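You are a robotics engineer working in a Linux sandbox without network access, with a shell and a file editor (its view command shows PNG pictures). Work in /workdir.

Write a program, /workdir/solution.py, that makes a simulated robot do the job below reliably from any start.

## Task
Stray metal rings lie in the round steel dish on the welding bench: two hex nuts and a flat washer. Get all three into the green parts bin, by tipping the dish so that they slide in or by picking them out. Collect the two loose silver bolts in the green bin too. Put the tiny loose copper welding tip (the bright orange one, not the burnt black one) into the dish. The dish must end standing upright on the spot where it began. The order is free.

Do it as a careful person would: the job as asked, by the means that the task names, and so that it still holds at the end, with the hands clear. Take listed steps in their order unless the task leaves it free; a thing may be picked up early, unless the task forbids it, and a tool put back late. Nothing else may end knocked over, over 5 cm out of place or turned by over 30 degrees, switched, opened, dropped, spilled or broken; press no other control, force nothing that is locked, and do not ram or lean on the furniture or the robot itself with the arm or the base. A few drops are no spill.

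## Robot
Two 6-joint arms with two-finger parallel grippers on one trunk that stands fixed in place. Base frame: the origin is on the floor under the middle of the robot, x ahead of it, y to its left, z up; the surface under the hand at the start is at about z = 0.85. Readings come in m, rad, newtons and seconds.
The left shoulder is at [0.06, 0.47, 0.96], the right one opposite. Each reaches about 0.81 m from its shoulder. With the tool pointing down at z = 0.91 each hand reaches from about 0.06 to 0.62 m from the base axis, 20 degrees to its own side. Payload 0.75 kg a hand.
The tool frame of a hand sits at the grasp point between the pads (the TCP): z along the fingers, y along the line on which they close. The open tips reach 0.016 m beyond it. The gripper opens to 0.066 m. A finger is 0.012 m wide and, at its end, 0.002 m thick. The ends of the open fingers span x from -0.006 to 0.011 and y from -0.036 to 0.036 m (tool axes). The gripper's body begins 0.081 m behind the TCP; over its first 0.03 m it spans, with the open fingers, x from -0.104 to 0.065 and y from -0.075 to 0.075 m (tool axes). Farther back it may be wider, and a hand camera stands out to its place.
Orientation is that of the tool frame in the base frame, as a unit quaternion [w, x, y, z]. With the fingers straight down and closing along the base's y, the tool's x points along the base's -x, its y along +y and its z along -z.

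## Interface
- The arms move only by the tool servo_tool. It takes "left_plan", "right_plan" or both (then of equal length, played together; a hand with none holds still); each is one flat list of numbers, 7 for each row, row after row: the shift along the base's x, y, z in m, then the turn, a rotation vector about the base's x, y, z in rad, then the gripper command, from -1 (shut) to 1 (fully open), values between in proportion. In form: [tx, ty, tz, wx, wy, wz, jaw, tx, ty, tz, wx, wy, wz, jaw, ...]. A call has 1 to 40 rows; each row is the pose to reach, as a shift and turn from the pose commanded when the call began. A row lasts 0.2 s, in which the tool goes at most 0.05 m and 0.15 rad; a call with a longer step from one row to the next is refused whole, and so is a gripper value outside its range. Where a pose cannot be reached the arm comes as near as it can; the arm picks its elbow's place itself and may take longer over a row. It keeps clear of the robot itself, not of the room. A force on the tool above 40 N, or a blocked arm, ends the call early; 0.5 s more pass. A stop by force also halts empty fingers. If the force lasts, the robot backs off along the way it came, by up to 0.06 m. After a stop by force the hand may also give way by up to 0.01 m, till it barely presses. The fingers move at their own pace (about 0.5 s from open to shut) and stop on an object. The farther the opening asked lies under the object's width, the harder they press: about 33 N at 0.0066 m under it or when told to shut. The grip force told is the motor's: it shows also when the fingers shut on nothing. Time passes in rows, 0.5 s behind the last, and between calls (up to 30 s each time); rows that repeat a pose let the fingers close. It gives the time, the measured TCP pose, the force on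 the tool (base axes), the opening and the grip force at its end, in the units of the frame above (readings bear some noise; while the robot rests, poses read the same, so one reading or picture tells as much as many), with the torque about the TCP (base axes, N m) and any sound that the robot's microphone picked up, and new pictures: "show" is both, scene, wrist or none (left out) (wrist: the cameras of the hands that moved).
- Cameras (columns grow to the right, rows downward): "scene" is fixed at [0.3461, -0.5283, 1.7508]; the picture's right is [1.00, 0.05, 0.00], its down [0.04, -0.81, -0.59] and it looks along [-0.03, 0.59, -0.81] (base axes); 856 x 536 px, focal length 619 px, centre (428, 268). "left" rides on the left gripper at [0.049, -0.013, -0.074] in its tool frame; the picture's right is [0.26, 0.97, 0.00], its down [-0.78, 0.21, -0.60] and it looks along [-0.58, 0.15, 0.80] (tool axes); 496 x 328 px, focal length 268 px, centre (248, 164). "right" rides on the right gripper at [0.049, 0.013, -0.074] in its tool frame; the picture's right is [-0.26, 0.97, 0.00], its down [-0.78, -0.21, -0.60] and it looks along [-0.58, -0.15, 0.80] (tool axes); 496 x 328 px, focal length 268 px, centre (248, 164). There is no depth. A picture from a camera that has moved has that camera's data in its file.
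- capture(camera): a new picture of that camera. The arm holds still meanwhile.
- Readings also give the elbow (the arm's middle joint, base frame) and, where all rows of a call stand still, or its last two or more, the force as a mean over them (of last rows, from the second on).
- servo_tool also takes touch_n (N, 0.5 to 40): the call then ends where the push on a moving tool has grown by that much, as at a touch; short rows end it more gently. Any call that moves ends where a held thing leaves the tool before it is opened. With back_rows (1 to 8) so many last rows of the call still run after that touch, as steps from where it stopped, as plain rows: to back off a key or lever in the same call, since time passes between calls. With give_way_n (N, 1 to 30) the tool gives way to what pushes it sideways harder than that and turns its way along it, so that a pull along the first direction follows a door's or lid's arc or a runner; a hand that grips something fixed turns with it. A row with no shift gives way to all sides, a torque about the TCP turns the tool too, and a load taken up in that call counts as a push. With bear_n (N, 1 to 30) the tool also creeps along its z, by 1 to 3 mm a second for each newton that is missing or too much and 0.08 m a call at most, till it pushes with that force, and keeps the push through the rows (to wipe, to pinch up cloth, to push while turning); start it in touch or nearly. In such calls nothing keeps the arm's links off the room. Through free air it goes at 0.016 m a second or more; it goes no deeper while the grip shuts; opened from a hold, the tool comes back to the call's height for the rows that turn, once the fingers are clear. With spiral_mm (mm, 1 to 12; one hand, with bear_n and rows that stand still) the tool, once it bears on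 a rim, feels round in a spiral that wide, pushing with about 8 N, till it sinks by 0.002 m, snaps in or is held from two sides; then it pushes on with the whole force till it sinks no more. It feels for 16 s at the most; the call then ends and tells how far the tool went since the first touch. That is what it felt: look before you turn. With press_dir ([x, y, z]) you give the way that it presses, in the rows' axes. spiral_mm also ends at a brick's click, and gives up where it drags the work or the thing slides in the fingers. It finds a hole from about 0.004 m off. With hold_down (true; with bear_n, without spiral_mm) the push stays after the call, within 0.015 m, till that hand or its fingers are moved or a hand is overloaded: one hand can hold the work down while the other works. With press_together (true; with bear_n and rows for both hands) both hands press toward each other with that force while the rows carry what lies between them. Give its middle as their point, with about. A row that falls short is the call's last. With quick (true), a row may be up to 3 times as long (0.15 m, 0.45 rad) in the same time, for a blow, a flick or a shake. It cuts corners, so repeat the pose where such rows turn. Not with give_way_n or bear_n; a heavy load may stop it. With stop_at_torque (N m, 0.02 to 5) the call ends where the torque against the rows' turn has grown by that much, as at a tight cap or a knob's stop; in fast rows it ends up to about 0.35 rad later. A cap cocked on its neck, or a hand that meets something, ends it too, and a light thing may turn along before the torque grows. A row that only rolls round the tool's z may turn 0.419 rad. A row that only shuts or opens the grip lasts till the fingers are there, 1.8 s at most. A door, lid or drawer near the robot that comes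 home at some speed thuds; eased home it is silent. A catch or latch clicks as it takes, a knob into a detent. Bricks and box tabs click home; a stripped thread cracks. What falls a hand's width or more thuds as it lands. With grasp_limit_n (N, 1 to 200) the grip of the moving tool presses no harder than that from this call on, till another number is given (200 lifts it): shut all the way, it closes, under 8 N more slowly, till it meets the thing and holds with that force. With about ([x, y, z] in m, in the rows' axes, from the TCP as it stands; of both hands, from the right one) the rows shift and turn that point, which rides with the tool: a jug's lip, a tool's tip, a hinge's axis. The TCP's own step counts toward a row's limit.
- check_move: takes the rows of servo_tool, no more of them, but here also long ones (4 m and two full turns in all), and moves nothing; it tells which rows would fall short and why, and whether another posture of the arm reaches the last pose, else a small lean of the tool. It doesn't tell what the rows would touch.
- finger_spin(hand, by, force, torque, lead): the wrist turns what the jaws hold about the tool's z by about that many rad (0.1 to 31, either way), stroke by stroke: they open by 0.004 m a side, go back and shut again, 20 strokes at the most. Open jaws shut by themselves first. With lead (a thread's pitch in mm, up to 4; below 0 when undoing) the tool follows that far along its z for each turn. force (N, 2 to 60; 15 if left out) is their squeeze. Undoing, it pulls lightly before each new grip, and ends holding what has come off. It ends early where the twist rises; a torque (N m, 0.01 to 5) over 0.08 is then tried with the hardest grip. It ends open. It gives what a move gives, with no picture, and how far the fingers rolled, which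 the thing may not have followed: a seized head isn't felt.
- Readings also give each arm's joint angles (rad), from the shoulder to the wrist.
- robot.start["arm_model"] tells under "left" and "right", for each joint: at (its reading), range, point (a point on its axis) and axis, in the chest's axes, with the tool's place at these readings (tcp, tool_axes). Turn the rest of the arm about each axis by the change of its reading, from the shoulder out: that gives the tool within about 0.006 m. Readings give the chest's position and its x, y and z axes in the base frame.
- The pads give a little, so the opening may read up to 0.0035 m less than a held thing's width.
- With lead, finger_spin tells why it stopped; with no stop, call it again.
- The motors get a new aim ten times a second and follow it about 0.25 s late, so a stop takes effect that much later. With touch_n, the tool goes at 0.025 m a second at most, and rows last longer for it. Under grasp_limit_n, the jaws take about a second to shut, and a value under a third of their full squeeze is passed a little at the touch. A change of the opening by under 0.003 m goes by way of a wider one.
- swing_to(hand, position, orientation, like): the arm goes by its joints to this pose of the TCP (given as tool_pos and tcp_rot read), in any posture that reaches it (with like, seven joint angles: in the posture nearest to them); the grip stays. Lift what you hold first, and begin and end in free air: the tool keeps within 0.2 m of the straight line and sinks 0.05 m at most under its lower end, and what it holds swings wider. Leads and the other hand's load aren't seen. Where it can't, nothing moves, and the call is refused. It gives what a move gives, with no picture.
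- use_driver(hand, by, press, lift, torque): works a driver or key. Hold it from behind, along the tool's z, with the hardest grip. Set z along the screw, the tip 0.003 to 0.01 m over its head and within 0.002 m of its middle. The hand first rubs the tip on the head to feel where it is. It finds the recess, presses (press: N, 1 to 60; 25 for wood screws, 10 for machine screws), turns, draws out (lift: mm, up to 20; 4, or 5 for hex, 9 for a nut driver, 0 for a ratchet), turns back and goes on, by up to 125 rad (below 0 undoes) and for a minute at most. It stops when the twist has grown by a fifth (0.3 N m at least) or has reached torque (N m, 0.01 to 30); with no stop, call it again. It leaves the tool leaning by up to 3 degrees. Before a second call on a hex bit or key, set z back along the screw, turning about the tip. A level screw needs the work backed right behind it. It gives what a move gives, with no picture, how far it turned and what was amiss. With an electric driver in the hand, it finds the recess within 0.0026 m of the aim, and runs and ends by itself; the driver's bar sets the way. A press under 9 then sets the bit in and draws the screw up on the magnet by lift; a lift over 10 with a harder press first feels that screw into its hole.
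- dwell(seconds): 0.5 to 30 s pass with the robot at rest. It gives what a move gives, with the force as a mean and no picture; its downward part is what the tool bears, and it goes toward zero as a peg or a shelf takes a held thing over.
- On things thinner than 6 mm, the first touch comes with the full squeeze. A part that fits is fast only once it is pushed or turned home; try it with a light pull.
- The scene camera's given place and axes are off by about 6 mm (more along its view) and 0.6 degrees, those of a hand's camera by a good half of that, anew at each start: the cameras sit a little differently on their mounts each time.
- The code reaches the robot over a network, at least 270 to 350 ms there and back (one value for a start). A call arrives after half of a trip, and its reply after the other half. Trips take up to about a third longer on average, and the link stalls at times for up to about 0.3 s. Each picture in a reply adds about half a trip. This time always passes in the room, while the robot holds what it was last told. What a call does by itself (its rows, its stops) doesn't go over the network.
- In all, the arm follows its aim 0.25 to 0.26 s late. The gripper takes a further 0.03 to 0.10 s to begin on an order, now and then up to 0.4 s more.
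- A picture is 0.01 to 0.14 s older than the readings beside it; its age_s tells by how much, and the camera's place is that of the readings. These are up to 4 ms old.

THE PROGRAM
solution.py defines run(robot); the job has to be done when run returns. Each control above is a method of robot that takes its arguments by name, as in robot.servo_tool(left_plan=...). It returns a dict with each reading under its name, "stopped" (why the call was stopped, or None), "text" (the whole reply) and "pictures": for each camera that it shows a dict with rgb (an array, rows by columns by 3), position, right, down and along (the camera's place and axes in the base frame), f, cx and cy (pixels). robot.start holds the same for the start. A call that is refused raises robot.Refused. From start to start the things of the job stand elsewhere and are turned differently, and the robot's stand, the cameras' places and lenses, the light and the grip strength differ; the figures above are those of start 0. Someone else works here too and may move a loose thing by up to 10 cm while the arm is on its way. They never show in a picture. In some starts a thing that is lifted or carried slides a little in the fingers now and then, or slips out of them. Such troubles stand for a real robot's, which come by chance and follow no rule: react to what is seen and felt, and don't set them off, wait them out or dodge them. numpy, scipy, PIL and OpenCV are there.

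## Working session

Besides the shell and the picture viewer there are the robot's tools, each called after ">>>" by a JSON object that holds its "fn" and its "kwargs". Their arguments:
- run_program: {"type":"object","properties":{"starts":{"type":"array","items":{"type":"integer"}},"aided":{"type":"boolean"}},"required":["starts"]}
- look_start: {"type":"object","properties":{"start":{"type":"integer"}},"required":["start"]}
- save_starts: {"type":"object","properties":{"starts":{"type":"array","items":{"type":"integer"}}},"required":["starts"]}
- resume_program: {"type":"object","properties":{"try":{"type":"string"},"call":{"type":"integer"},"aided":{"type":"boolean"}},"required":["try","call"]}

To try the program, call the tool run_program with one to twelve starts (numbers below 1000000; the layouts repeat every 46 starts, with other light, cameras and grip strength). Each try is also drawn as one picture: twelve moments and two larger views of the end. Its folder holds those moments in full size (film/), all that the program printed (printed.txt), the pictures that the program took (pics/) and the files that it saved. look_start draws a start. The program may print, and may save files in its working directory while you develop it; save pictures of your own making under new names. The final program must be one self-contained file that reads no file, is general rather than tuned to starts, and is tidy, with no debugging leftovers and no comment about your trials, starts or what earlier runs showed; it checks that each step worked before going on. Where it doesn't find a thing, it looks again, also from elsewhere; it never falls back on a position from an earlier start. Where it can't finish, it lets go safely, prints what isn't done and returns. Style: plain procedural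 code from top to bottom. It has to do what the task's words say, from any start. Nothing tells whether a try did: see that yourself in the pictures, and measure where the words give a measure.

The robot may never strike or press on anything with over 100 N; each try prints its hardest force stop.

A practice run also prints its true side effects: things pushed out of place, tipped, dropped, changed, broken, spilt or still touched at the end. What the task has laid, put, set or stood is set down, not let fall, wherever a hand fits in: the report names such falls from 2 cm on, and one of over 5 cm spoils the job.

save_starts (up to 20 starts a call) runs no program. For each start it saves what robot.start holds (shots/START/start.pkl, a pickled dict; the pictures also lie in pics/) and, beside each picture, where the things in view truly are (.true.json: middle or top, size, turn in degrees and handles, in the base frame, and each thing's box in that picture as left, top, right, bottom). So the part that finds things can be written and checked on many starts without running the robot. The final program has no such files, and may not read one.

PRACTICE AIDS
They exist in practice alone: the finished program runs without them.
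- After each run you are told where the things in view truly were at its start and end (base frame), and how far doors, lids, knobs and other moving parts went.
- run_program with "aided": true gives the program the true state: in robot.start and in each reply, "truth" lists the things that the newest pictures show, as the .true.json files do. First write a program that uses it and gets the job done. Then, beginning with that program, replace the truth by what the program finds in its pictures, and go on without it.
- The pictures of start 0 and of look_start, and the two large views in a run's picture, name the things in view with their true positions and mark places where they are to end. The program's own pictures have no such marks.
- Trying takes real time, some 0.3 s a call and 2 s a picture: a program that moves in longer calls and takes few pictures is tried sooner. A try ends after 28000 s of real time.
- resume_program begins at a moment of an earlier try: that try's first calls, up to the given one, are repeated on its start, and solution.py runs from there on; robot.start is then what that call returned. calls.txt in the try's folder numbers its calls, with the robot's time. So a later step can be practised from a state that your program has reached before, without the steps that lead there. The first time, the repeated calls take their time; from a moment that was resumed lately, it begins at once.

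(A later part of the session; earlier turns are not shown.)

```bash
cd /workdir && cp -r src bak/src_029 && python tmp/final.py && sed -n 1,470p solution.py
```

```text
1397 lines
"""Pick the rings and bolts into the green bin, then put the copper tip into the steel dish.

Each arm first calibrates its joints and its camera against the bin and its own fingertips.
Every thing is then found, measured from close up, pinched on the surface and set down low.
Lengths are in metres, angles in radians, and poses are true poses in the base frame.
"""
from contextlib import suppress
from itertools import islice, product
from types import SimpleNamespace as Record

import cv2
import numpy as np
from scipy import ndimage
from scipy.optimize import least_squares, lsq_linear
from scipy.spatial.transform import Rotation

BENCH = 0.85
AREA = np.array([[0.16, -0.68], [0.80, 0.68]])  # corners of the bench area within reach
FRONT = 0.52  # depth of the bench's front part; the torch and the welding work lie behind it
FREE = np.array([[0.0, -0.75], [0.82, 0.58]])  # corners of the area that is taken to be free of tall things
SWEEP = np.array(list(product((0.35, 0.6), (0.0, 0.25, 0.5, -0.25, -0.5))))  # spots for overviews of the bench
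MAP_CORNER, MAP_SIZE = np.array([0.0, -0.8]), np.array([900, 1500])
UP = np.array([0.0, 0.0, 1.0])
DOWN = np.diag([-1.0, 1.0, -1.0])  # tool axes with the fingers straight down

# The bin, with x toward its low front: half sizes at the top and the foot, and heights.
BIN_TOP, BIN_FOOT, BIN_NOTCH, BIN_LIP = (0.118, 0.075), (0.115, 0.072), 0.063, 0.106
BIN_HEIGHT, BIN_FRONT, BIN_FLOOR = 0.123, 0.0665, 0.004
# Where the tips of shut fingers are when the fingers meet each of its walls from within.
BIN_CONTACTS = np.array([(0.1, 0, 0.045), (-0.085, 0, 0.08), (0, 0.042, 0.045), (0, -0.042, 0.045)])
BIN_ASIDE = 0.045  # how far the bin is slid away from a thing that it keeps the hands from
# The dish: radius and height of its rim and of its floor.
DISH_RIM, DISH_FLOOR = (0.072, 0.042), (0.060, 0.014)
DISH_PLAY = 0.025  # how far the dish may end from its spot
FLOORS = {"bench": 0.0, "bin": BIN_FLOOR, "dish": DISH_FLOOR[1]}

# The loose things: sizes, how many there are, where they belong, and the score from which a match is believed.
KINDS = {
    "washer": Record(long=0.024, wide=0.024, high=0.003, count=1, goal="bin", sure=0.45),
    "nut": Record(long=0.018, wide=0.018, high=0.008, count=2, goal="bin", sure=0.45),
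    "bolt": Record(long=0.058, wide=0.010, high=0.014, count=2, goal="bin", sure=0.55),
    "tip": Record(long=0.028, wide=0.007, high=0.007, count=1, goal="dish", sure=0.5),
}
LIKELY = 0.7  # the share of that score which is enough where the thing is already expected
# Ways to take them, best first: the opening, whether by the two ends, and how far askew the fingers may close.
PINCHES = {
    "washer": [(0.038, False, np.inf), (0.032, False, np.inf)],
    "nut": [(0.033, False, np.inf), (0.027, False, np.inf)],
    "bolt": [(0.038, False, 0.8), (0.024, False, 0.6), (0.066, True, 0.15)],
    "tip": [(0.034, False, 0.8), (0.02, False, 0.6), (0.038, True, 0.8)],
}
FIRMNESS = {"washer": 0.9, "nut": 0.3, "bolt": 0.0, "tip": 0.4}  # the share of the push on the floor kept in a pinch
BOLT_HEAD = 0.019
RING_EDGES = {"washer": (0.0062, 0.0118), "nut": (0.0043, 0.0084)}  # radii of the hole and the outline
NEAR, FAR = 0.2, 0.33  # distances for a close look and for an overview

OPEN, RELEASE_PLAY, STAND_OFF = 0.066, 0.012, 0.06
FINGERTIPS = np.array([0.003, 0.0, 0.016])  # between the fingers' ends, in the tool frame
HAND_BOXES = [  # opposite corners in the tool frame
    [(-0.032, -0.075, -0.099), (0.032, 0.075, -0.076)],  # crossbar
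    [(0.036, -0.024, -0.092), (0.065, 0.024, -0.069)],  # camera
    [(-0.108, -0.024, -0.143), (-0.085, 0.024, -0.100)],  # housing, outer part
    [(-0.085, -0.024, -0.143), (-0.055, 0.024, -0.108)],  # housing, inner part
    [(-0.055, -0.024, -0.140), (0.055, 0.024, -0.113)],  # brackets
    [(-0.032, -0.032, -0.220), (0.032, 0.032, -0.099)],  # motor and wrist
]
SIGHT = np.array([-0.35, 0.0, 0.937])  # the line of sight of a hand camera that its fingers leave free
PARK = np.array([0.17, 0.0, 0.1])  # where an idle hand waits, from its shoulder
FAULT, RELAY_COST = 5.0, 0.25  # planning costs of an impossible pose and of changing hands
JOINT_RANGE = np.array([[-2.0, -1.0, 0.5, -1.9, 0.3, -2.9], [2.0, 1.17, 2.75, 1.9, 2.1, 2.9]])
# How far each joint's command must lead it, going down and going up; the shoulder's grows with the reach.
FRICTION_LEAD = np.array([[-3, -3, -14, -3, -4, -3], [3, 8, 1, 2, 3, 3]]) / 1000
SHOULDER_LEAD = (-0.083, -0.027)


class Setback(Exception):
    """A step did not work out."""


# ---------------------------------------------------------------- geometry

def turn(axis, angle):
    """The rotation about that axis, for one angle or for many."""
    skew = np.cross(np.eye(3), np.eye(3)["xyz".index(axis)])
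    return np.eye(3) + np.multiply.outer(np.sin(angle), skew) + np.multiply.outer(1 - np.cos(angle), skew @ skew)


def rotation(vector):
    return Rotation.from_rotvec(vector).as_matrix()


def length(vector):
    return np.linalg.norm(vector, axis=-1)


def corners(low, high):
    return np.array(list(product(*zip(low, high))))


def direction(heading):
    return np.stack([np.cos(heading), np.sin(heading)], axis=-1)


def changed(record, **fields):
    return Record(**{**vars(record), **fields})


# ---------------------------------------------------------------- arm model

def make_arm(start, name):
    model = start["arm_model"][name]
    points = np.array(model["point"])
    upper = points[3] - points[1]
    arm = Record(name=name, side=1 if name == "left" else -1,
                 shoulder=points[1] + start["chest position"], upper=length(upper),
                 fore=length(points[5] - points[3]), hand=length(model["tcp"] - points[5]),
                 crook=np.arccos(upper[2] / length(upper)) * np.sign(upper[0]) - model["at"][1],
                 offset=np.zeros(6), rising=np.zeros(6, int),
                 gap=OPEN, load=None, parked=False, mount=None, tried=[])
    arm.aim = read_joints(start, arm)
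    return arm


def read_joints(reply, arm):
    mirror = np.array([-arm.side, 1, 1, -arm.side, 1, -arm.side])
    return np.delete(reply[arm.name + "_joint angles"], 2) * mirror


def elbow_place(arm, joints):
    return arm.shoulder + arm.upper * turn("z", joints[..., 0]) @ turn("y", joints[..., 1] + arm.crook) @ UP


def forward(arm, joints):
    """TCP position and tool axes for one set of joint angles or for many."""
    waist, shoulder, elbow, twist, bend, roll = joints.T
    fore = turn("z", waist) @ turn("y", shoulder + elbow)
    axes = fore @ turn("z", twist) @ turn("y", bend) @ turn("z", roll)
    return elbow_place(arm, joints) + (arm.fore * fore + arm.hand * axes) @ UP, axes


def inverse(arm, position, axes):
    """Elbow-up joint angles for one pose or for many; a pose out of reach is pulled in."""
    wrist = position - arm.hand * axes[..., 2] - arm.shoulder
    span = np.minimum(length(wrist), arm.upper + arm.fore - 0.02)
    waist = np.arctan2(wrist[..., 1], wrist[..., 0])
    slope = np.arccos(wrist[..., 2] / length(wrist))
    above, below = (np.arccos(np.clip((a * a + span * span - b * b) / (2 * a * span), -1, 1))
                    for a, b in ((arm.upper, arm.fore), (arm.fore, arm.upper)))
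    rest = np.swapaxes(turn("z", waist) @ turn("y", slope + below), -1, -2) @ axes
    return np.stack([waist, slope - above - arm.crook, above + below + arm.crook,
                     np.arctan2(rest[..., 1, 2], rest[..., 0, 2]),
                     np.arccos(np.clip(rest[..., 2, 2], -1, 1)),
                     np.arctan2(rest[..., 2, 1], -rest[..., 2, 0])], axis=-1)


def arms_near(job, spot, distance):
    return [arm for arm in job.arms if length(spot - arm.shoulder[:2]) < distance]


def true_joints(job, arm):
    return read_joints(job.reply, arm) + arm.offset


def tool_pose(job, arm):
    return forward(arm, true_joints(job, arm))


def finger_gap(job, arm):
    return job.reply[arm.name + "_finger_gap"]


def finger_hulls(gap):
    """The corners of both fingers in the tool frame."""
    end = corners((-0.003, 0, 0.016), (0.009, 0.003, 0.016))
    root = corners((-0.027, 0, -0.053), (0.027, 0.027, -0.053))
    finger = np.vstack([end[::2], root[::2]]) + [0, gap / 2, 0]
    return [finger, finger * [1, -1, 1]]


# ---------------------------------------------------------------- cameras

def given_camera(picture):
    axes = Rotation.from_matrix(np.c_[picture["right"], picture["down"], picture["along"]])
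    return Record(origin=np.array(picture["position"], float), axes=axes.as_matrix(),
                  f=picture["f"], centre=np.array([picture["cx"], picture["cy"]]) - 0.5,
                  rgb=np.array(picture["rgb"], np.float32))


def white_balance(picture):
    """Gains that make the picture's dull parts, mostly the bench, a neutral grey."""
    colours = np.asarray(picture["rgb"], np.float32).reshape(-1, 3) + 1
    low, high = colours.min(axis=1), colours.max(axis=1)
    dull = colours[(low > 30) & (high < 200) & (low > 0.68 * high)]
    return np.median(dull[:, 1:2] / dull, axis=0)


def nudged(view, error):
    return changed(view, origin=view.origin + error[:3], axes=rotation(error[3:]) @ view.axes)


def project(view, points):
    local = (points - view.origin) @ view.axes
    return view.centre + view.f * local[..., :2] / np.maximum(local[..., 2:], 1e-3)


def back_project(view, pixel, height):
    ray = view.axes @ np.r_[(pixel - view.centre) / view.f, 1]
    return view.origin + ray * (BENCH + height - view.origin[2]) / min(ray[2], -1e-3)


def sample(image, pixels):
    return ndimage.map_coordinates(image, [pixels[..., 1], pixels[..., 0]], order=1,
                                   mode="nearest", output=np.float32)


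def silhouette(view, hulls):
    mask = np.zeros(view.rgb.shape[:2], np.uint8)
    for hull in hulls:
        pixels = np.round(np.clip(project(view, hull), -4000, 4000) * 16).astype(np.int32)
        cv2.fillConvexPoly(mask, cv2.convexHull(pixels), 1, shift=4)
    return mask


def grown(mask, pixels):
    disc = cv2.getStructuringElement(cv2.MORPH_ELLIPSE, (2 * pixels + 1, 2 * pixels + 1))
    return cv2.dilate(mask.astype(np.uint8), disc)


def signed_distance(mask):
    inside = mask.astype(np.uint8)
    return np.where(inside, 0.5 - cv2.distanceTransform(inside, cv2.DIST_L2, 5),
                    cv2.distanceTransform(1 - inside, cv2.DIST_L2, 5) - 0.5)


def arm_hulls(arm, joints):
    """Convex pieces that enclose the whole arm."""
    position, axes = forward(arm, joints)
    elbow, wrist = elbow_place(arm, joints), position - arm.hand * axes[:, 2]
    girth = corners([-0.04] * 3, [0.04] * 3)
    hand = finger_hulls(arm.gap) + [corners(*box) for box in HAND_BOXES]
    return ([np.vstack([elbow + girth, end + girth]) for end in (arm.shoulder, wrist)]
            + [hull @ axes.T + position for hull in hand])


def located(view, error):
    """The view with its camera placed by these joint offsets, or by this scene camera error."""
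    if view.arm is None:
        camera = nudged(view.given, error)
        return changed(view, origin=camera.origin, axes=camera.axes)
    position, axes = forward(view.arm, view.joints + error)
    return changed(view, origin=position + axes @ view.arm.mount.origin,
                   axes=axes @ view.arm.mount.axes)


def current_view(job, arm):
    """The newest picture of that hand (None: the scene), with the part that the robot hides."""
    name = arm.name if arm else "scene"
    given = given_camera(job.reply["pictures"][name])
    given.rgb *= job.gains[name]
    if arm is None:
        view = located(changed(given, given=given, arm=None), job.scene_error)
        hulls = [hull for each in job.arms for hull in arm_hulls(each, true_joints(job, each))]
        view.hidden = grown(silhouette(view, hulls), 6)
    else:
        view = located(changed(given, arm=arm, joints=read_joints(job.reply, arm)), arm.offset)
        view.hidden = grown(silhouette(arm.mount, finger_hulls(finger_gap(job, arm))), 2)
    view.hidden[:3] = view.hidden[-3:] = view.hidden[:, :3] = view.hidden[:, -3:] = 1
    return view


def finger_outline(gap):
    """Points on the fingers' edges as a hand camera sees them, and the edges' directions."""
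    points, directions = [], []
    for side in (-1, 1):
        half = side * gap / 2
        for start, step, sense in (
                ((0.0083, half + side * 0.0025, 0.016), (0.0059, side * 0.0116, -0.028), -side),
                ((0.0083, half, 0.016), (-0.0096, 0, 0), side),
                ((-0.0013, half, 0.016), (-0.0099, side * 0.0027, -0.028), side)):
            points.append(start + np.outer(np.linspace(0.12, 0.88, 11), step))
            directions.append(np.outer(np.full(11, sense), step))
    return np.vstack(points), np.vstack(directions)


def fit_mount(arm, reply):
    """Where the camera sits on the tool, from the outline of the open fingers in its picture."""
    camera = given_camera(reply["pictures"][arm.name])
    position, axes = forward(arm, read_joints(reply, arm))
    mount = changed(camera, origin=(camera.origin - position) @ axes, axes=axes.T @ camera.axes)
    bright = cv2.GaussianBlur(camera.rgb.max(axis=2), (0, 0), 0.8)
    points, directions = finger_outline(reply[arm.name + "_finger_gap"])
    outward = (project(mount, points + 0.01 * directions) - project(mount, points))[:, ::-1] * [-1, 1]
    outward /= length(outward)[:, None]

    shifts = np.array(list(product(np.arange(-0.012, 0.0121, 0.001), repeat=3)))
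    pixels, shade = project(mount, points - shifts[:, None]), np.log(bright + 10)
    contrast = sample(shade, pixels + 2 * outward) - sample(shade, pixels - 2 * outward)
    best = np.clip(contrast, -0.3, 0.5).mean(axis=1).argmax()

    steps = np.arange(-3, 3.01, 0.1)
    line = pixels[best] + steps[:, None, None] * outward
    rise = sample(bright, line + outward) - sample(bright, line - outward)
    edges = pixels[best] + steps[ndimage.gaussian_filter1d(rise, 5, axis=0).argmax(axis=0), None] * outward

    def misfit(error):
        miss = ((project(nudged(mount, error), points) - edges) * outward).sum(axis=1)
        return np.r_[miss / 0.5, error[:3] / 0.003, error[3:] / 0.006]

    return nudged(mount, least_squares(misfit, np.r_[shifts[best], 0, 0, 0], x_scale=0.003,
                                       loss="soft_l1").x)


# ---------------------------------------------------------------- the bin

def green_mask(view):
    red, green, blue = cv2.split(cv2.GaussianBlur(view.rgb, (0, 0), 0.7))
    excess = (green - np.maximum(red, blue)) / (np.minimum(green, 100) + 12)
    return ndimage.binary_fill_holes(ndimage.binary_opening(excess > 0.16))


def from_bin(pose, points):
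    return np.asarray(points) @ turn("z", pose[2]).T + [pose[0], pose[1], BENCH]


def bin_distance(job, spots):
    """How far these spots lie outside the bin's walls; inside it is negative."""
    local = (spots - job.bin[:2]) @ turn("z", job.bin[2])[:2, :2]
    return (np.abs(local) - BIN_TOP).max(axis=-1)


def bin_corner(end, side, height):
    half = np.add(BIN_FOOT, np.subtract(BIN_TOP, BIN_FOOT) * height / BIN_HEIGHT)
    return np.array([end * half[0], side * half[1], height])


def bin_walls():
    """The bin's walls and bottom as quadrangles in its own frame."""
    walls = [[bin_corner(*a, 0), bin_corner(*b, 0), bin_corner(*b, top), bin_corner(*a, top)]
             for a, b, top in (((1, 1), (-1, 1), BIN_HEIGHT), ((-1, 1), (-1, -1), BIN_HEIGHT),
                               ((-1, -1), (1, -1), BIN_HEIGHT), ((1, -1), (1, 1), BIN_FRONT))]
    walls.append([wall[0] for wall in walls])
    for side in (-1, 1):
        low, high = bin_corner(1, side, BIN_FRONT), bin_corner(1, side, BIN_HEIGHT)
        walls.append([low, high] + [[x, side * BIN_NOTCH, z] for x, _, z in (high, low)])
    return np.array(walls)


def bin_outline(view, pose):
    """Those points on the bin's edges (in its own frame) that show as its outline in the view."""
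    walls = bin_walls()
    points = np.vstack([np.linspace(a, b, int(length(b - a) / 0.005))[1:-1]
                        for wall in walls for a, b in zip(wall, np.roll(wall, 1, axis=0))])
    points = np.unique(points.round(5), axis=0)
    pixels = project(view, from_bin(pose, points))
    depth = sample(signed_distance(silhouette(view, from_bin(pose, walls))), pixels)
    return points[(np.abs(depth) < 1.3) & (sample(view.hidden, pixels) == 0)]


def green_distance(view):
    """Pixels to the outline of the green area, which is carried on behind what hides it."""
    nearest = ndimage.distance_transform_edt(view.hidden, return_distances=False, return_indices=True)
    green = ndimage.binary_fill_holes(green_mask(view)[nearest[0], nearest[1]])
    return cv2.GaussianBlur(signed_distance(green), (0, 0), 1)


def softened(miss, scale):
    return miss / np.sqrt(1 + np.abs(miss) / scale) / (2 * scale)


def bin_overlap(view, pose, green):
    model, seen = silhouette(view, from_bin(pose, bin_walls())), view.hidden == 0
    either = (green | model) & grown(model, 12) & seen
    return (green & model & seen).sum() / (either.sum() + 50)


def refine_bin(view, pose):
    distance = green_distance(view)
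    for scale in (8, 3, 1):
        points, before = bin_outline(view, pose), pose

        def misfit(trial):
            miss = sample(distance, project(view, from_bin(trial, points)))
            return np.r_[softened(miss, scale), (trial - before) / [0.02, 0.02, 0.2]]

        pose = solve(misfit, pose)
    return pose


def solve(misfit, start):
    """Least squares, with difference steps large enough for values read from pictures."""
    fit = least_squares(lambda x: misfit(start + x - 1), np.ones(len(start)), diff_step=1e-4,
                        x_scale=0.01, max_nfev=15, ftol=1e-4)
    return start + fit.x - 1


def in_area(point):
    return bool(np.all((AREA[0] < point[:2]) & (point[:2] < AREA[1])))


def find_bin(view):
    """The bin's x, y and heading, or None."""
    green = green_mask(view)
    _, _, stats, middles = cv2.connectedComponentsWithStats(grown(green, 3))
    patches = [(area, back_project(view, middle, BIN_HEIGHT / 2))
               for area, middle in zip(stats[1:, cv2.CC_STAT_AREA], middles[1:])]
    patches = [patch for patch in patches if patch[0] > 800 and in_area(patch[1])]
    if not patches:
        return None
    x, y, _ = max(patches, key=lambda patch: patch[0])[1]
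    poses = [refine_bin(view, np.array([x, y, heading])) for heading in np.arange(8) * np.pi / 4]
    overlaps = [bin_overlap(view, pose, green) for pose in poses]
    return poses[np.argmax(overlaps)] if max(overlaps) > 0.75 else None


def fit_calibration(views, pose):
    """Fit the bin's pose, the scene camera's error and all joint offsets to the bin's outlines."""
    spread = np.r_[[0.006] * 3, [0.01] * 3, [0.02, 0.008, 0.008, 0.05, 0.025, 0.04] * 2]
    distances = [green_distance(view) for view in views]
    slots = [{None: 3, "left": 9, "right": 15}[view.arm and view.arm.name] for view in views]
    values = np.r_[pose, np.zeros(18)]

    def placed(trial):
        return [located(view, trial[slot:slot + 6]) for view, slot in zip(views, slots)]

    for scale in (16, 8, 4, 2, 1, 1):
        outlines = [bin_outline(view, values[:3]) for view in placed(values)]

        def misses(trial):
            return np.concatenate([sample(distance, project(view, from_bin(trial[:3], points)))
                                   for view, distance, points in zip(placed(trial), distances, outlines)])

        values = solve(lambda trial: np.r_[softened(misses(trial), scale), trial[3:] / spread], values)
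    return np.minimum(np.abs(misses(values)), 6).mean(), values


# ---------------------------------------------------------------- the dish and the loose things

def circle_match(view, area, step, circles, faint):
    """For each spot of a grid over the area, how well edges follow each (radius, height) circle."""
    spots = np.dstack(np.meshgrid(*(np.arange(low, high, step) for low, high in area.T)))
    matches = []
    for radius, height in circles:
        pixels = project(view, np.dstack([spots, np.full(spots.shape[:2], BENCH + height)])).astype(np.float32)
        grey = cv2.remap(view.rgb, pixels, None, cv2.INTER_CUBIC, borderMode=cv2.BORDER_REPLICATE).mean(axis=2)
        dy, dx = np.gradient(cv2.GaussianBlur(grey, (0, 0), 1) - 0.9 * cv2.GaussianBlur(grey, (0, 0), 3))
        energy = (dx * dx + dy * dy) / 2
        weight = (sample(view.hidden, pixels) == 0) / (energy + cv2.GaussianBlur(energy, (0, 0), 3) + faint ** 2)
        glare = ndimage.grey_closing(grey, 5)  # in glare, only dark specks are left of an edge
        specks = grown((glare > max(215, 0.9 * grey.max())) & (grey < glare - 10), 2)
        reach = int(radius / step) + 4
        y, x = np.mgrid[-reach:reach + 1, -reach:reach + 1]
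        band = np.exp(-(np.hypot(x, y) - radius / step) ** 2 / 2)
        band, angle = band / band.sum(), 2 * np.arctan2(y, x)
        matches.append(cv2.filter2D((dx * dx - dy * dy) * weight, -1, band * np.cos(angle), borderType=0)
                       + cv2.filter2D(2 * dx * dy * weight, -1, band * np.sin(angle), borderType=0)
                       + cv2.filter2D(0.5 * specks, -1, band, borderType=0))
    return spots, np.array(matches)


def peaks(image, size, least):
    """Rows and columns of the local maxima above that value, highest first."""
    found = np.argwhere((image == ndimage.maximum_filter(image, size)) & (image > least))
    return [tuple(cell) for cell in found[np.argsort(-image[tuple(found.T)])]]


def find_dish(view):
    """The middle of the dish, or None."""
    spots, matches = circle_match(view, AREA, 0.0015, [DISH_RIM, DISH_FLOOR], 2)
    best = peaks(0.65 * matches[0] + 0.35 * matches[1], 20, 0.38)
    return spots[best[0]] if best else None
```

```bash
cd /workdir && sed -n 470,940p solution.py
```

```text
    return spots[best[0]] if best else None


def find_bench_edge(views):
    """The x of the bench's near edge: the farthest long line that runs across in front of the robot."""
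    x, y = np.meshgrid(np.arange(0.1, 0.4, 0.002), np.arange(-0.5, 0.5, 0.01))
    steps, shown = [], []
    for view in views:
        pixels = project(view, np.dstack([x, y, np.full(x.shape, BENCH)]))
        steps += list(ndimage.morphological_gradient(np.log(sample(view.rgb.mean(axis=2), pixels) + 10), (1, 5)) > 0.3)
        shown += list(sample(grown(view.hidden | green_mask(view), 5), pixels) == 0)
    shares = np.sum(steps, axis=0, where=shown) / (np.sum(shown, axis=0) + 10)
    return x[0, shares >= 0.6 * shares.max()].max() - 0.004


def place_of(job, at):
    if bin_distance(job, at) < 0:
        return "bin"
    return "dish" if length(at - job.dish) < DISH_RIM[0] else "bench"


def middle_of(thing):
    return np.r_[thing.at, BENCH + FLOORS[thing.place] + KINDS[thing.kind].high / 2]


def in_sight(view, walls, point):
    """Whether the view shows this point well: near, not too aslant, and not behind anything."""
    ray = view.origin - point
    way = point + np.outer(np.linspace(0.004, min(BIN_HEIGHT, ray[2]), 40), ray / ray[2])
    return (length(ray) / view.f < (0.0017 if view.arm else 0.003) and ray[2] > 0.25 * length(ray)
            and sample(view.hidden, project(view, point[None]))[0] == 0 and dipping(walls, way[None])[0, 0] < 0)


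def match_rings(view, place, middle, reach):
    area, found = middle + np.array([[-1], [1]]) * (reach + 0.015), []
    for kind, radii in RING_EDGES.items():
        circles = [(radius, FLOORS[place] + KINDS[kind].high) for radius in radii]
        spots, matches = circle_match(view, area, 0.0005, circles, 0.7 if place == "dish" else 2)
        scores = (matches.mean(axis=0) + matches.min(axis=0)) / 2
        found += [Record(kind=kind, at=spots[cell], heading=0.0, place=place, score=scores[cell])
                  for cell in peaks(scores, 25, LIKELY * KINDS[kind].sure)]
    return found


def match_upset_rings(view, kind):
    """Rings that do not lie flat: lone, sharp-edged, colourless patches of their size that glint on the bench."""
    size, found = KINDS[kind], []
    red, _, blue = cv2.split(np.log(cv2.GaussianBlur(view.rgb, (0, 0), 0.8) + 30))
    sharpness = np.hypot(*np.gradient(blue - cv2.GaussianBlur(blue, (0, 0), 2)))
    count, labels = cv2.connectedComponents(grown((sharpness > 0.027) | view.hidden, 2))
    for patch in (np.nonzero(labels == label) for label in range(1, count)):
        if np.quantile(sharpness[patch], 0.9) < 0.075 or (red - blue)[patch].max() > 0.35:
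            continue
        pixel, radius = cv2.minEnclosingCircle(np.float32(patch[::-1]).T)
        glint = np.quantile(blue[patch], 0.985) - np.median(sample(blue, pixel + radius * direction(np.arange(19))))
        for place in ("bench", "dish") if glint > 0.33 else ("dish",):
            middle = back_project(view, pixel, FLOORS[place] + 0.45 * size.long)
            across = 2 * (radius - 4.5) * (middle - view.origin) @ view.axes[:, 2] / view.f
            if 0.85 < across / size.long < 1.35:
                found.append(Record(kind=kind, at=middle[:2], heading=0.0, place=place, score=1.01 * size.sure))
    return found


def rod_pattern(kind):
    """For each side and end of a bolt or tip, pairs of points on it and off it, along and across."""
    end, side = KINDS[kind].long / 2, KINDS[kind].wide / 2
    neck = -end + (0.012 if kind == "bolt" else 0.002)
    parts = []
    for way in (-1, 1):
        parts.append([[(x, way * 0.4 * side), (x, way * (side + off))]
                      for x, off in zip(np.linspace(neck, end - 0.003, 12), [0.003, 0.007, 0.003] * 4)])
        parts.append([[(way * (end - off / 2), fan * 0.0015), (way * (end + off), fan * 0.7 * off)]
                      for off in (0.004, 0.006, 0.008, 0.011) for fan in (-1, 0, 1)])
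    if kind == "bolt":
        parts.append([[(on - end, y), (neck + on, y)] for on in (0.002, 0.003, 0.004)
                      for y in (-0.0075, -0.006, 0.006, 0.0075)])
    return np.array(parts)


def match_rod(view, image, kind, place, middle):
    """The bolt or tip near that spot which stands out best in the image; a line without an end scores low."""
    pattern, height = rod_pattern(kind), BENCH + FLOORS[place] + KINDS[kind].high / 2 + 0.001

    def shades(trials):
        at = np.c_[trials[:, :2], np.full(len(trials), height)]
        along = turn("z", trials[:, 2])[..., 0]
        across = np.cross(along, at - view.origin)
        axes = np.stack([along, across / length(across)[:, None]], axis=1)
        return np.moveaxis(sample(image, project(view, at[:, None, None, None] + pattern @ axes[:, None, None])), -1, 0)

    def contrast(on, off):
        return np.nan_to_num(np.tanh(on - off), nan=0.15)

    def cost(trials):
        return -np.average(contrast(*shades(trials)).mean(axis=2), axis=1, weights=[2, 1, 2, 1, 1][:len(pattern)])

    reach = KINDS[kind].long / 2
    best, least = search(cost, np.r_[middle - reach, -4], np.r_[middle + reach, 4])
    both = np.array([best, best + [0, 0, np.pi]])
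    best = both[cost(both).argmin()]
    on, off = shades(best[None])[:, 0, :4]
    weakest_part = np.quantile(contrast(on, off), 0.25, axis=1).min()
    clearest_end = contrast(np.median(np.nan_to_num(on)), off[1::2]).min(axis=1).max()
    score = (min(weakest_part, clearest_end) - least) / 2
    return Record(kind=kind, at=best[:2], heading=best[2], place=place, score=score)


def find_things(job, view, walls):
    """The rings, bolts and tips that the view shows on the bench, in the dish and in the bin."""
    scale = view.f / length(back_project(view, view.centre * [1, 0.7], 0) - view.origin) / 1000  # pixels per mm
    red, green, blue = cv2.split(cv2.GaussianBlur(view.rgb, (0, 0), 0.5))
    white = np.min([red, green, blue], axis=0) + 20
    silver = np.where(green_mask(view), 15 - 6 * np.clip((2 * green - red - blue) / white, 0, 0.45),
                      3 * np.log(white) - 4 * np.clip((red - blue) / white, -0.1, 0.1))
    copper = np.minimum(5 * np.log((red + 80) / (blue + 80)), 2)
    found = match_rings(view, "dish", job.dish, DISH_FLOOR[0])
    for kind, image in (("bolt", silver), ("tip", copper)):
        image = cv2.GaussianBlur(ndimage.grey_closing(image, int(4 * scale) + 1), (0, 0), 0.7 * scale)
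        shrink = min(0.5 / scale, 1)
        small = cv2.GaussianBlur(cv2.resize(image, None, fx=shrink, fy=shrink, interpolation=cv2.INTER_AREA), (0, 0), 1)
        spots = peaks(cv2.GaussianBlur(ndimage.white_tophat(small, 15), (0, 0), 1.5), 15, 0.35)
        image[view.hidden > 0] = np.nan
        for cell, (place, floor) in product(spots, FLOORS.items()):
            seed = back_project(view, (np.array(cell[::-1]) + 0.5) / shrink - 0.5, floor + 0.005)
            if in_area(seed) and place_of(job, seed[:2]) == place and in_sight(view, walls, seed):
                if kind == "tip" or place != "dish":
                    found.append(match_rod(view, image, kind, place, seed[:2]))
                if kind == "bolt" and place != "dish":
                    found += match_rings(view, place, seed[:2], 0.012)
    found.sort(key=lambda thing: -thing.score)
    if view.arm and job.missed in RING_EDGES:
        found += match_upset_rings(view, job.missed)
    things = []
    for thing in found:
        if (thing.score > LIKELY * KINDS[thing.kind].sure and place_of(job, thing.at) == thing.place
                and in_area(thing.at) and 0 < thing.at[0] - job.edge < FRONT and in_sight(view, walls, middle_of(thing))
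                and all(apart(thing, other) > 0.01 for other in things)):
            things.append(changed(thing, seen_by=view.arm))
    return things


def apart(thing, other):
    """The least distance from the thing's middle to the other's middle line."""
    return length(np.linspace(*spine(other), 9) - thing.at).min()


# ---------------------------------------------------------------- planning

def spine(thing):
    """The two ends of the thing's middle line, a bolt's head first."""
    size = KINDS[thing.kind]
    return thing.at + np.outer([-0.5, 0.5], (size.long - size.wide) * direction(thing.heading))


def map_cells(points):
    cells = ((np.asarray(points)[..., :2] - MAP_CORNER) * 1000).astype(np.int32)
    return np.clip(cells, 0, MAP_SIZE - 1)


def obstacles(job):
    """All that is known to stand on the bench, as lines with a height and a width."""
    strokes = []
    if job.bin is not None:
        walls = from_bin(job.bin, bin_walls())
        strokes += [(BIN_FLOOR, 2 * BIN_FOOT[1], from_bin(job.bin, [(-0.04, 0, 0), (0.04, 0, 0)]))]
        strokes += [(wall[2, 2] - BENCH + 0.003, 0.014, wall[2:]) for wall in walls[:4]]
        strokes += [(BIN_HEIGHT + 0.003, 0.014, wall[1:3]) for wall in walls[5:]]
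        strokes += [(BIN_HEIGHT, 0.014, from_bin(job.bin, [(-BIN_LIP, y, 0) for y in (-BIN_NOTCH, BIN_NOTCH)]))]
    if job.dish is not None:
        rim = job.dish + (DISH_RIM[0] - 0.001) * direction(np.radians(np.arange(0, 360, 5)))
        strokes += [(DISH_FLOOR[1], 2 * DISH_RIM[0], [job.dish] * 2), (DISH_RIM[1] + 0.002, 0.014, rim)]
    for thing in job.things:
        size, floor = KINDS[thing.kind], FLOORS[thing.place]
        strokes += [(floor + size.high, size.wide + 0.002, spine(thing))]
        if thing.kind == "bolt":
            strokes += [(floor + BOLT_HEAD, BOLT_HEAD, spine(thing)[[0, 0]])]
    return sorted(strokes, key=lambda stroke: stroke[0])


def height_map(job, margins=(0.0, 0.004, 0.012)):
    """Height above the bench per square mm, in layers with these margins round things."""
    layers = np.full((len(margins), *MAP_SIZE[::-1]), BIN_HEIGHT, np.float32)
    for layer, margin in zip(layers, margins):
        if job.bin is not None and job.dish is not None:
            cv2.rectangle(layer, *map_cells(FREE).tolist(), 0, -1)
        for height, width, line in obstacles(job):
            cv2.polylines(layer, [map_cells(line)], True, height, round(1000 * (width + 2 * margin)))
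    return np.dstack(layers)


def hand_points(gap, load):
    """Points along all edges of the hand and of what it holds, in the tool frame."""
    hulls = finger_hulls(gap) + [corners(np.subtract(low, 0.003), np.add(high, 0.003)) for low, high in HAND_BOXES]
    hulls += [load.hull] if load else []
    edges = [(hull[i], hull[i + bit]) for hull in hulls for i in range(8) for bit in (1, 2, 4) if not i & bit]
    return np.unique(np.vstack([np.linspace(a, b, int(length(b - a) / 0.013) + 2) for a, b in edges]), axis=0)


def dipping(heights, spots):
    """For each set of spots, how deep it dips into each layer of the height map."""
    cells = map_cells(spots)
    return (heights[cells[..., 1], cells[..., 0]] + BENCH - spots[..., 2:]).max(axis=1)


def sinking(heights, arm, position, axes, points):
    """For each pose, how deep hand and forearm would dip into each layer of the height map."""
    wrist, elbow = position - arm.hand * axes[..., 2], elbow_place(arm, inverse(arm, position, axes))
    return dipping(heights, np.concatenate([position[:, None] + points @ np.swapaxes(axes, 1, 2),
                                            np.linspace(wrist, elbow, 24, axis=1) - 0.04 * UP], axis=1))


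def strain(joints):
    """How far the joints pass their range, or fold the hand's housing against the forearm."""
    bend, roll = joints[..., 4], joints[..., 5]
    folded = -0.885 * np.sin(bend) * np.cos(roll) - 0.466 * np.cos(bend) - 0.85
    return np.abs(joints - np.clip(joints, *JOINT_RANGE)).sum(axis=-1) + np.maximum(folded, 0)


def pose_cost(heights, arm, position, axes, points):
    """Under FAULT for a pose that can be reached, and left upward, without touching anything."""
    joints = inverse(arm, position, axes)
    fault = strain(joints) / 10 + length(forward(arm, joints)[0] - position)
    dip = sinking(heights, arm, position, axes, points)
    for lift in (0.06, 0.11, 0.16):
        raised = np.maximum(position, [-np.inf, -np.inf, BENCH + 0.02 + lift])
        above = inverse(arm, raised, axes)
        reached = forward(arm, above)[0]
        bent = (length(reached - raised) > 0.001) & (fault < 0.01)
        dip[bent] = np.maximum(dip[bent], sinking(heights, arm, reached[bent], axes[bent], points))
        fault += strain(above) / 10
    fault += np.maximum(dip[:, 0] - 0.001, 0)
    tight = np.tanh(np.maximum(dip[:, 1:], 0) / 0.01) @ [0.15, 0.04]
    return FAULT * (fault > 1e-6) + 30 * fault + tight + 0.01 * joints[:, 3] ** 2 + 0.003 * joints[:, 5] ** 2


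def search(cost, low, high, effort=1):
    """The values within these bounds of the least cost, by ever finer random trials, and that cost."""
    dice = np.random.default_rng(0)
    trials = dice.uniform(low, high, (1500 * effort, len(low)))
    costs = cost(trials)
    for kept, spread in zip(np.geomspace(60 * effort, 5, 5 * effort), np.geomspace(0.1, 0.01, 5 * effort)):
        best = np.argsort(costs)[:round(kept)]
        steps = dice.normal(size=(300, len(low))) * spread * np.minimum(np.subtract(high, low), 2)
        fresh = np.clip(dice.choice(trials[best], 300) + steps, low, high)
        trials, costs = np.vstack([trials[best], fresh]), np.r_[costs[best], cost(fresh)]
    return trials[costs.argmin()], costs.min()


def attitude(angles):
    """Tool axes from a yaw, a lean about the closing line and a tilt of that line."""
    return turn("z", angles[..., 0]) @ turn("x", angles[..., 2]) @ turn("y", angles[..., 1]) @ DOWN


def staleness(arm, position, axes):
    """How much each pose is like those that the arm has tried since the last success."""
    joints = inverse(arm, position, axes)
    return sum(np.exp(-length((joints - other) * [2, 1, 1, 1.5, 1.5, 0.5])) for other in arm.tried)


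def pinch_pose(thing, values, gap):
    """The pose with the fingers on the floor on both sides of the thing, from an attitude and a shift along it."""
    axes, spot = attitude(values), thing.at + values[..., 3:] * direction(thing.heading)
    ends = np.vstack([finger[:4] for finger in finger_hulls(gap)])
    middle = FINGERTIPS - np.multiply.outer(np.tanh(3 * axes[..., 2, 0]), [0.003, 0, 0])
    middle = (axes @ middle[..., None])[..., 0] - axes[..., 2] * KINDS[thing.kind].high / 2
    height = BENCH + FLOORS[thing.place] - (axes[..., 2, :] @ ends.T).min(axis=-1, keepdims=True)
    return np.concatenate([spot - middle[..., :2], height], axis=-1), axes


def pinch_cost(heights, arm, thing, values, gap):
    position, axes = pinch_pose(thing, values, gap)
    return np.maximum(*(pose_cost(heights, arm, position - back * axes[..., 2], axes, hand_points(gap, None))
                        for back in (0, STAND_OFF)))


def plan_pinch(heights, arm, thing, opening, endwise, skew_limit):
    size = KINDS[thing.kind]
    sizes = np.array([size.wide, size.long, size.high] if endwise else [size.long, size.wide, size.high])
    tilt, shank = 0.6 * size.high / opening, sizes[0] - size.wide
    dislike = [0, 2 if thing.kind == "washer" else 0.4, 4, 1.3 / size.long ** 2]  # of yaw, lean, tilt and shift

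    def cost(trials):
        position, axes = pinch_pose(thing, trials, opening)
        skew = np.arcsin(np.abs(axes[:, :2, 1] @ direction(thing.heading + endwise * np.pi / 2))) / skew_limit
        return (pinch_cost(heights, arm, thing, trials, opening) + trials ** 2 @ dislike
                + np.where(skew < 1, 0.2 * skew ** 2 + 0.3 * skew ** 4, FAULT + skew)
                + 0.1 * staleness(arm, position, axes))

    values, least = search(cost, [-np.pi, -1.0, -tilt, -0.15 * shank], [np.pi, 0.9, tilt, 0.35 * shank])
    position, axes = pinch_pose(thing, values, sizes[1])
    middle = np.r_[thing.at, BENCH + FLOORS[thing.place] + size.high / 2] - position
    hull = (middle + corners(-sizes / 2, sizes / 2) @ turn("z", values[0]).T) @ axes
    return Record(arm=arm, kind=thing.kind, values=values, opening=opening, span=sizes[1], hull=hull, cost=least)


def plan_grasp(heights, arm, thing):
    """That arm's best grasp of the thing."""
    best = plan_pinch(heights, arm, thing, *PINCHES[thing.kind][0])
    for penalty, pinch in zip((0.25, 0.4), PINCHES[thing.kind][1:]):
        if best.cost > penalty + 0.1:
            grasp = plan_pinch(heights, arm, thing, *pinch)
            best = min(best, changed(grasp, cost=grasp.cost + penalty), key=lambda option: option.cost)
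    return best


def plan_release(job, heights, grasp, place, taker=None):
    """The best pose to set the load down in that place; on the bench, where the taker can get it."""
    arm, points = grasp.arm, hand_points(grasp.span + RELEASE_PLAY, grasp)
    low, high = {"bin": (job.bin[:2] - 0.08, job.bin[:2] + 0.08), "dish": (job.dish - 0.025, job.dish + 0.025),
                 "bench": ((job.edge + 0.04 + KINDS[grasp.kind].long / 2, -0.3), (0.55, 0.3))}[place]
    most_fall, effort = (0.11, 3) if place == "bin" else (0.03, 1)

    def resting(trials):
        axes = attitude(trials)
        position = np.c_[trials[:, 3:], np.full(len(trials), BENCH)] - axes @ grasp.hull.mean(axis=0)
        lift = sinking(heights, arm, position, axes, points)[:, 0]
        return position + np.outer(lift, UP), axes, lift - FLOORS[place] - KINDS[grasp.kind].high / 2

    def cost(trials):
        position, axes, fall = resting(trials)
        spots = trials[:, 3:]
        total = pose_cost(heights, arm, position, axes, points) + 0.1 * staleness(arm, position, axes)
        total += 8 * fall + 100 * fall ** 2 + FAULT * (fall > most_fall)
        if place == "bin":
            return total + 50 * np.maximum(bin_distance(job, spots) + 0.025, 0) + 0.1 * (1 + axes[:, 2, 2])
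        if place == "dish":
            return total + 3 * length(spots - job.dish) + 0.1 * (1 + axes[:, 2, 2])
        others = [bin_distance(job, spots), length(spots - job.dish) - 0.03, 0.08 + (spots[:, 0] - job.edge) / 6]
        others += [length(spots - thing.at) + 0.03 for thing in job.things]
        far = np.maximum(length(spots - (taker or arm).shoulder[:2]) - 0.52, 0)
        return total + 6 * np.maximum(0.1 - np.min(others, axis=0), 0) + 10 * far ** 2

    best, least = search(cost, np.r_[-np.pi, -0.9, -0.9, low], np.r_[np.pi, 0.8, 0.9, high], effort)
    position, axes, fall = resting(best[None])
    return Record(place=place, at=best[3:], position=position[0], axes=axes[0], fall=fall[0], cost=least)


def plan_transfer(job, thing):
    """The best grasp of the thing, if any, and where to take it: to its goal, or to the bench for a better grasp."""
    heights, goal = height_map(job), KINDS[thing.kind].goal
    grasps = [plan_grasp(heights, arm, thing) for arm in arms_near(job, thing.at, 0.82)]
    grasps = [grasp for grasp in grasps if grasp.cost < FAULT]
    options, detour = [], RELAY_COST * 2 ** job.relays
    for grasp in grasps:
        release = plan_release(job, heights, grasp, goal)
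        options.append((grasp.cost + release.cost + 0.03 * grasp.arm.parked, grasp, release))
    for grasp, taker in product(grasps, job.arms):
        if min(option[0] for option in options) > grasp.cost + detour:
            release = plan_release(job, heights, grasp, "bench", taker)
            onward = plan_grasp(heights, taker, laid(grasp, release))
            cost = grasp.cost + release.cost + onward.cost + plan_release(job, heights, onward, goal).cost
            options.append((cost + detour, grasp, release))
    return min([(FAULT, None, None), *options], key=lambda option: option[0])[1:]


def laid(grasp, release):
    """The held thing as it will lie after the release."""
    along = release.axes @ max(grasp.hull[[4, 2]] - grasp.hull[0], key=length)
    return Record(kind=grasp.kind, at=release.at, heading=np.arctan2(along[1], along[0]), place=release.place, score=1)


def plan_tow(job, arm, vessel, contact, distance):
    """The arm's best way to slide the dish or bin, with shut fingers inside it at that offset from its middle."""
    place, way, points = getattr(job, vessel), np.r_[contact[:2] / length(contact[:2]), 0], hand_points(0, None)
    start, shifts = np.r_[place[:2], BENCH] + contact - 0.02 * way, np.outer([0, 0.02 + distance], way)
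    maps = [height_map(changed(job, **{vessel: place + shift[:len(place)]})) for shift in shifts]

    def ends(axes):
        return [start + shift - axes @ FINGERTIPS for shift in shifts]

    def cost(trials):
        axes = attitude(trials)
        costs = [pose_cost(heights, arm, end, axes, points) for heights, end in zip(maps, ends(axes))]
        return sum(costs) + trials ** 2 @ [0, 1, 1]

    best, least = search(cost, [-np.pi, -0.6, -0.4], [np.pi, 0.6, 0.4])
    return Record(arm=arm, ends=ends(attitude(best)), axes=attitude(best), cost=least)


def plan_view(heights, arm, point, distance):
    """The arm's best pose to show the point from about that far."""
    points = hand_points(OPEN, None)

    def pose(trials):
        axes = attitude(trials)
        return point - axes @ arm.mount.origin - axes @ SIGHT * trials[..., 3:], axes

    def cost(trials):
        position, axes = pose(trials)
        sight = axes @ SIGHT
        total = pose_cost(heights, arm, position, axes, points)
        total += FAULT * (sinking(heights, arm, position, axes, points)[:, 2] > -0.025)
        total += (dipping(heights, point - np.linspace(0.03 * sight, 0.2 * sight, 20, axis=1)) > 0) @ [0.5, 0, 0.3]
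        total += 2 * np.log(trials[:, 3] / distance) ** 2 + (np.arctan2(length(sight[:, :2]), -sight[:, 2]) - 0.45) ** 2
        total += 3 * np.maximum(0.2 - position[:, 0], 0) + 0.1 * (1 + axes[:, 2, 2])
        return total + 0.5 * staleness(arm, position, axes)

    best, least = search(cost, [-np.pi, -0.75, -0.6, 0.8 * distance], [np.pi, 0.75, 0.6, 2.5 * distance])
    return Record(arm=arm, pose=pose(best), cost=least + 0.03 * arm.parked)


# ---------------------------------------------------------------- moving

def send(job, arm, aims, **options):
    """Command these joint aims in turn, in rows as long as the robot allows."""
    steps = [arm.aim]
    for aim in aims:
        positions, axes = forward(arm, np.linspace(steps[-1], aim, 21))
        turns = Rotation.from_matrix(axes[1:] @ np.swapaxes(axes[:-1], 1, 2)).magnitude()
        rows = 20 * max(length(np.diff(positions, axis=0)).max() / 0.04, turns.max() / 0.14)
        steps += list(np.linspace(steps[-1], aim, int(rows) + 2)[1:])
    for first in range(1, len(steps), 21):
        part = np.array(steps[first:first + 21])
        position, axes = forward(arm, arm.aim)
        positions, all_axes = forward(arm, part)
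        plan = np.c_[positions - position, Rotation.from_matrix(all_axes @ axes.T).as_rotvec(),
                     np.full(len(part), 2 * arm.gap / OPEN - 1)]
        try:
            job.reply = job.robot.servo_tool(**{arm.name + "_plan": plan.ravel().tolist()}, **options)
        except job.robot.Refused as refusal:
            raise Setback(f"a move was refused: {refusal}") from refusal
        arm.aim = part[-1]
        if job.reply["stopped"] or "out of reach" in job.reply["text"]:
            arm.aim = read_joints(job.reply, arm)
            raise Setback(job.reply["stopped"] or f"the {arm.name} arm fell short")


def move(job, arm, path):
    """Go through these joint angles, leading each joint by what weight and friction will take."""
    aims = []
    for before, joints in zip([true_joints(job, arm), *path], path):
        arm.rising = np.where(np.abs(joints - before) > 0.003, joints > before, arm.rising)
        position, axes = forward(arm, joints)
        lead = FRICTION_LEAD[arm.rising, range(6)]
        lead[1] += SHOULDER_LEAD[arm.rising[1]] * length((position - 0.12 * axes[:, 2] - arm.shoulder)[:2])
        aims.append(joints - arm.offset + lead)
    send(job, arm, aims + aims[-1:])
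    if arm.load and not holding(job, arm):
        raise Setback(f"the {arm.load.kind} slipped out")
    if length(tool_pose(job, arm)[0] - position) > 0.025:
        raise Setback(f"the {arm.name} arm is held back")


def anchor(job, arm):
    """Command the present aim outright, since rows only shift it and a stop resets it."""
    position, axes = forward(arm, arm.aim)
    with suppress(job.robot.Refused):
        job.reply = job.robot.swing_to(hand=arm.name, position=position.tolist(),
                                       orientation=np.roll(Rotation.from_matrix(axes).as_quat(), 1).tolist(),
                                       like=job.reply[arm.name + "_joint angles"])


def holding(job, arm):
    return finger_gap(job, arm) > 0.001


def grip(job, arm, gap):
    arm.gap = min(gap, OPEN)
    send(job, arm, [arm.aim] * 3)


def line(arm, start, end, axes):
    """Joint angles along a straight way, the last at its end."""
    positions = np.linspace(start, end, int(length(end - start) / 0.02) + 2)[1:]
    return np.clip(inverse(arm, positions, axes), *(JOINT_RANGE + [[-0.03], [0.03]]))


def creep(job, arm, shift):
    """Shift the tool a little without turning shoulder or elbow back, where friction would swallow it."""
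    positions, axes = forward(arm, true_joints(job, arm) + 0.001 * np.eye(7, 6, -1))
    turns = Rotation.from_matrix(axes[1:] @ axes[0].T).as_rotvec()
```

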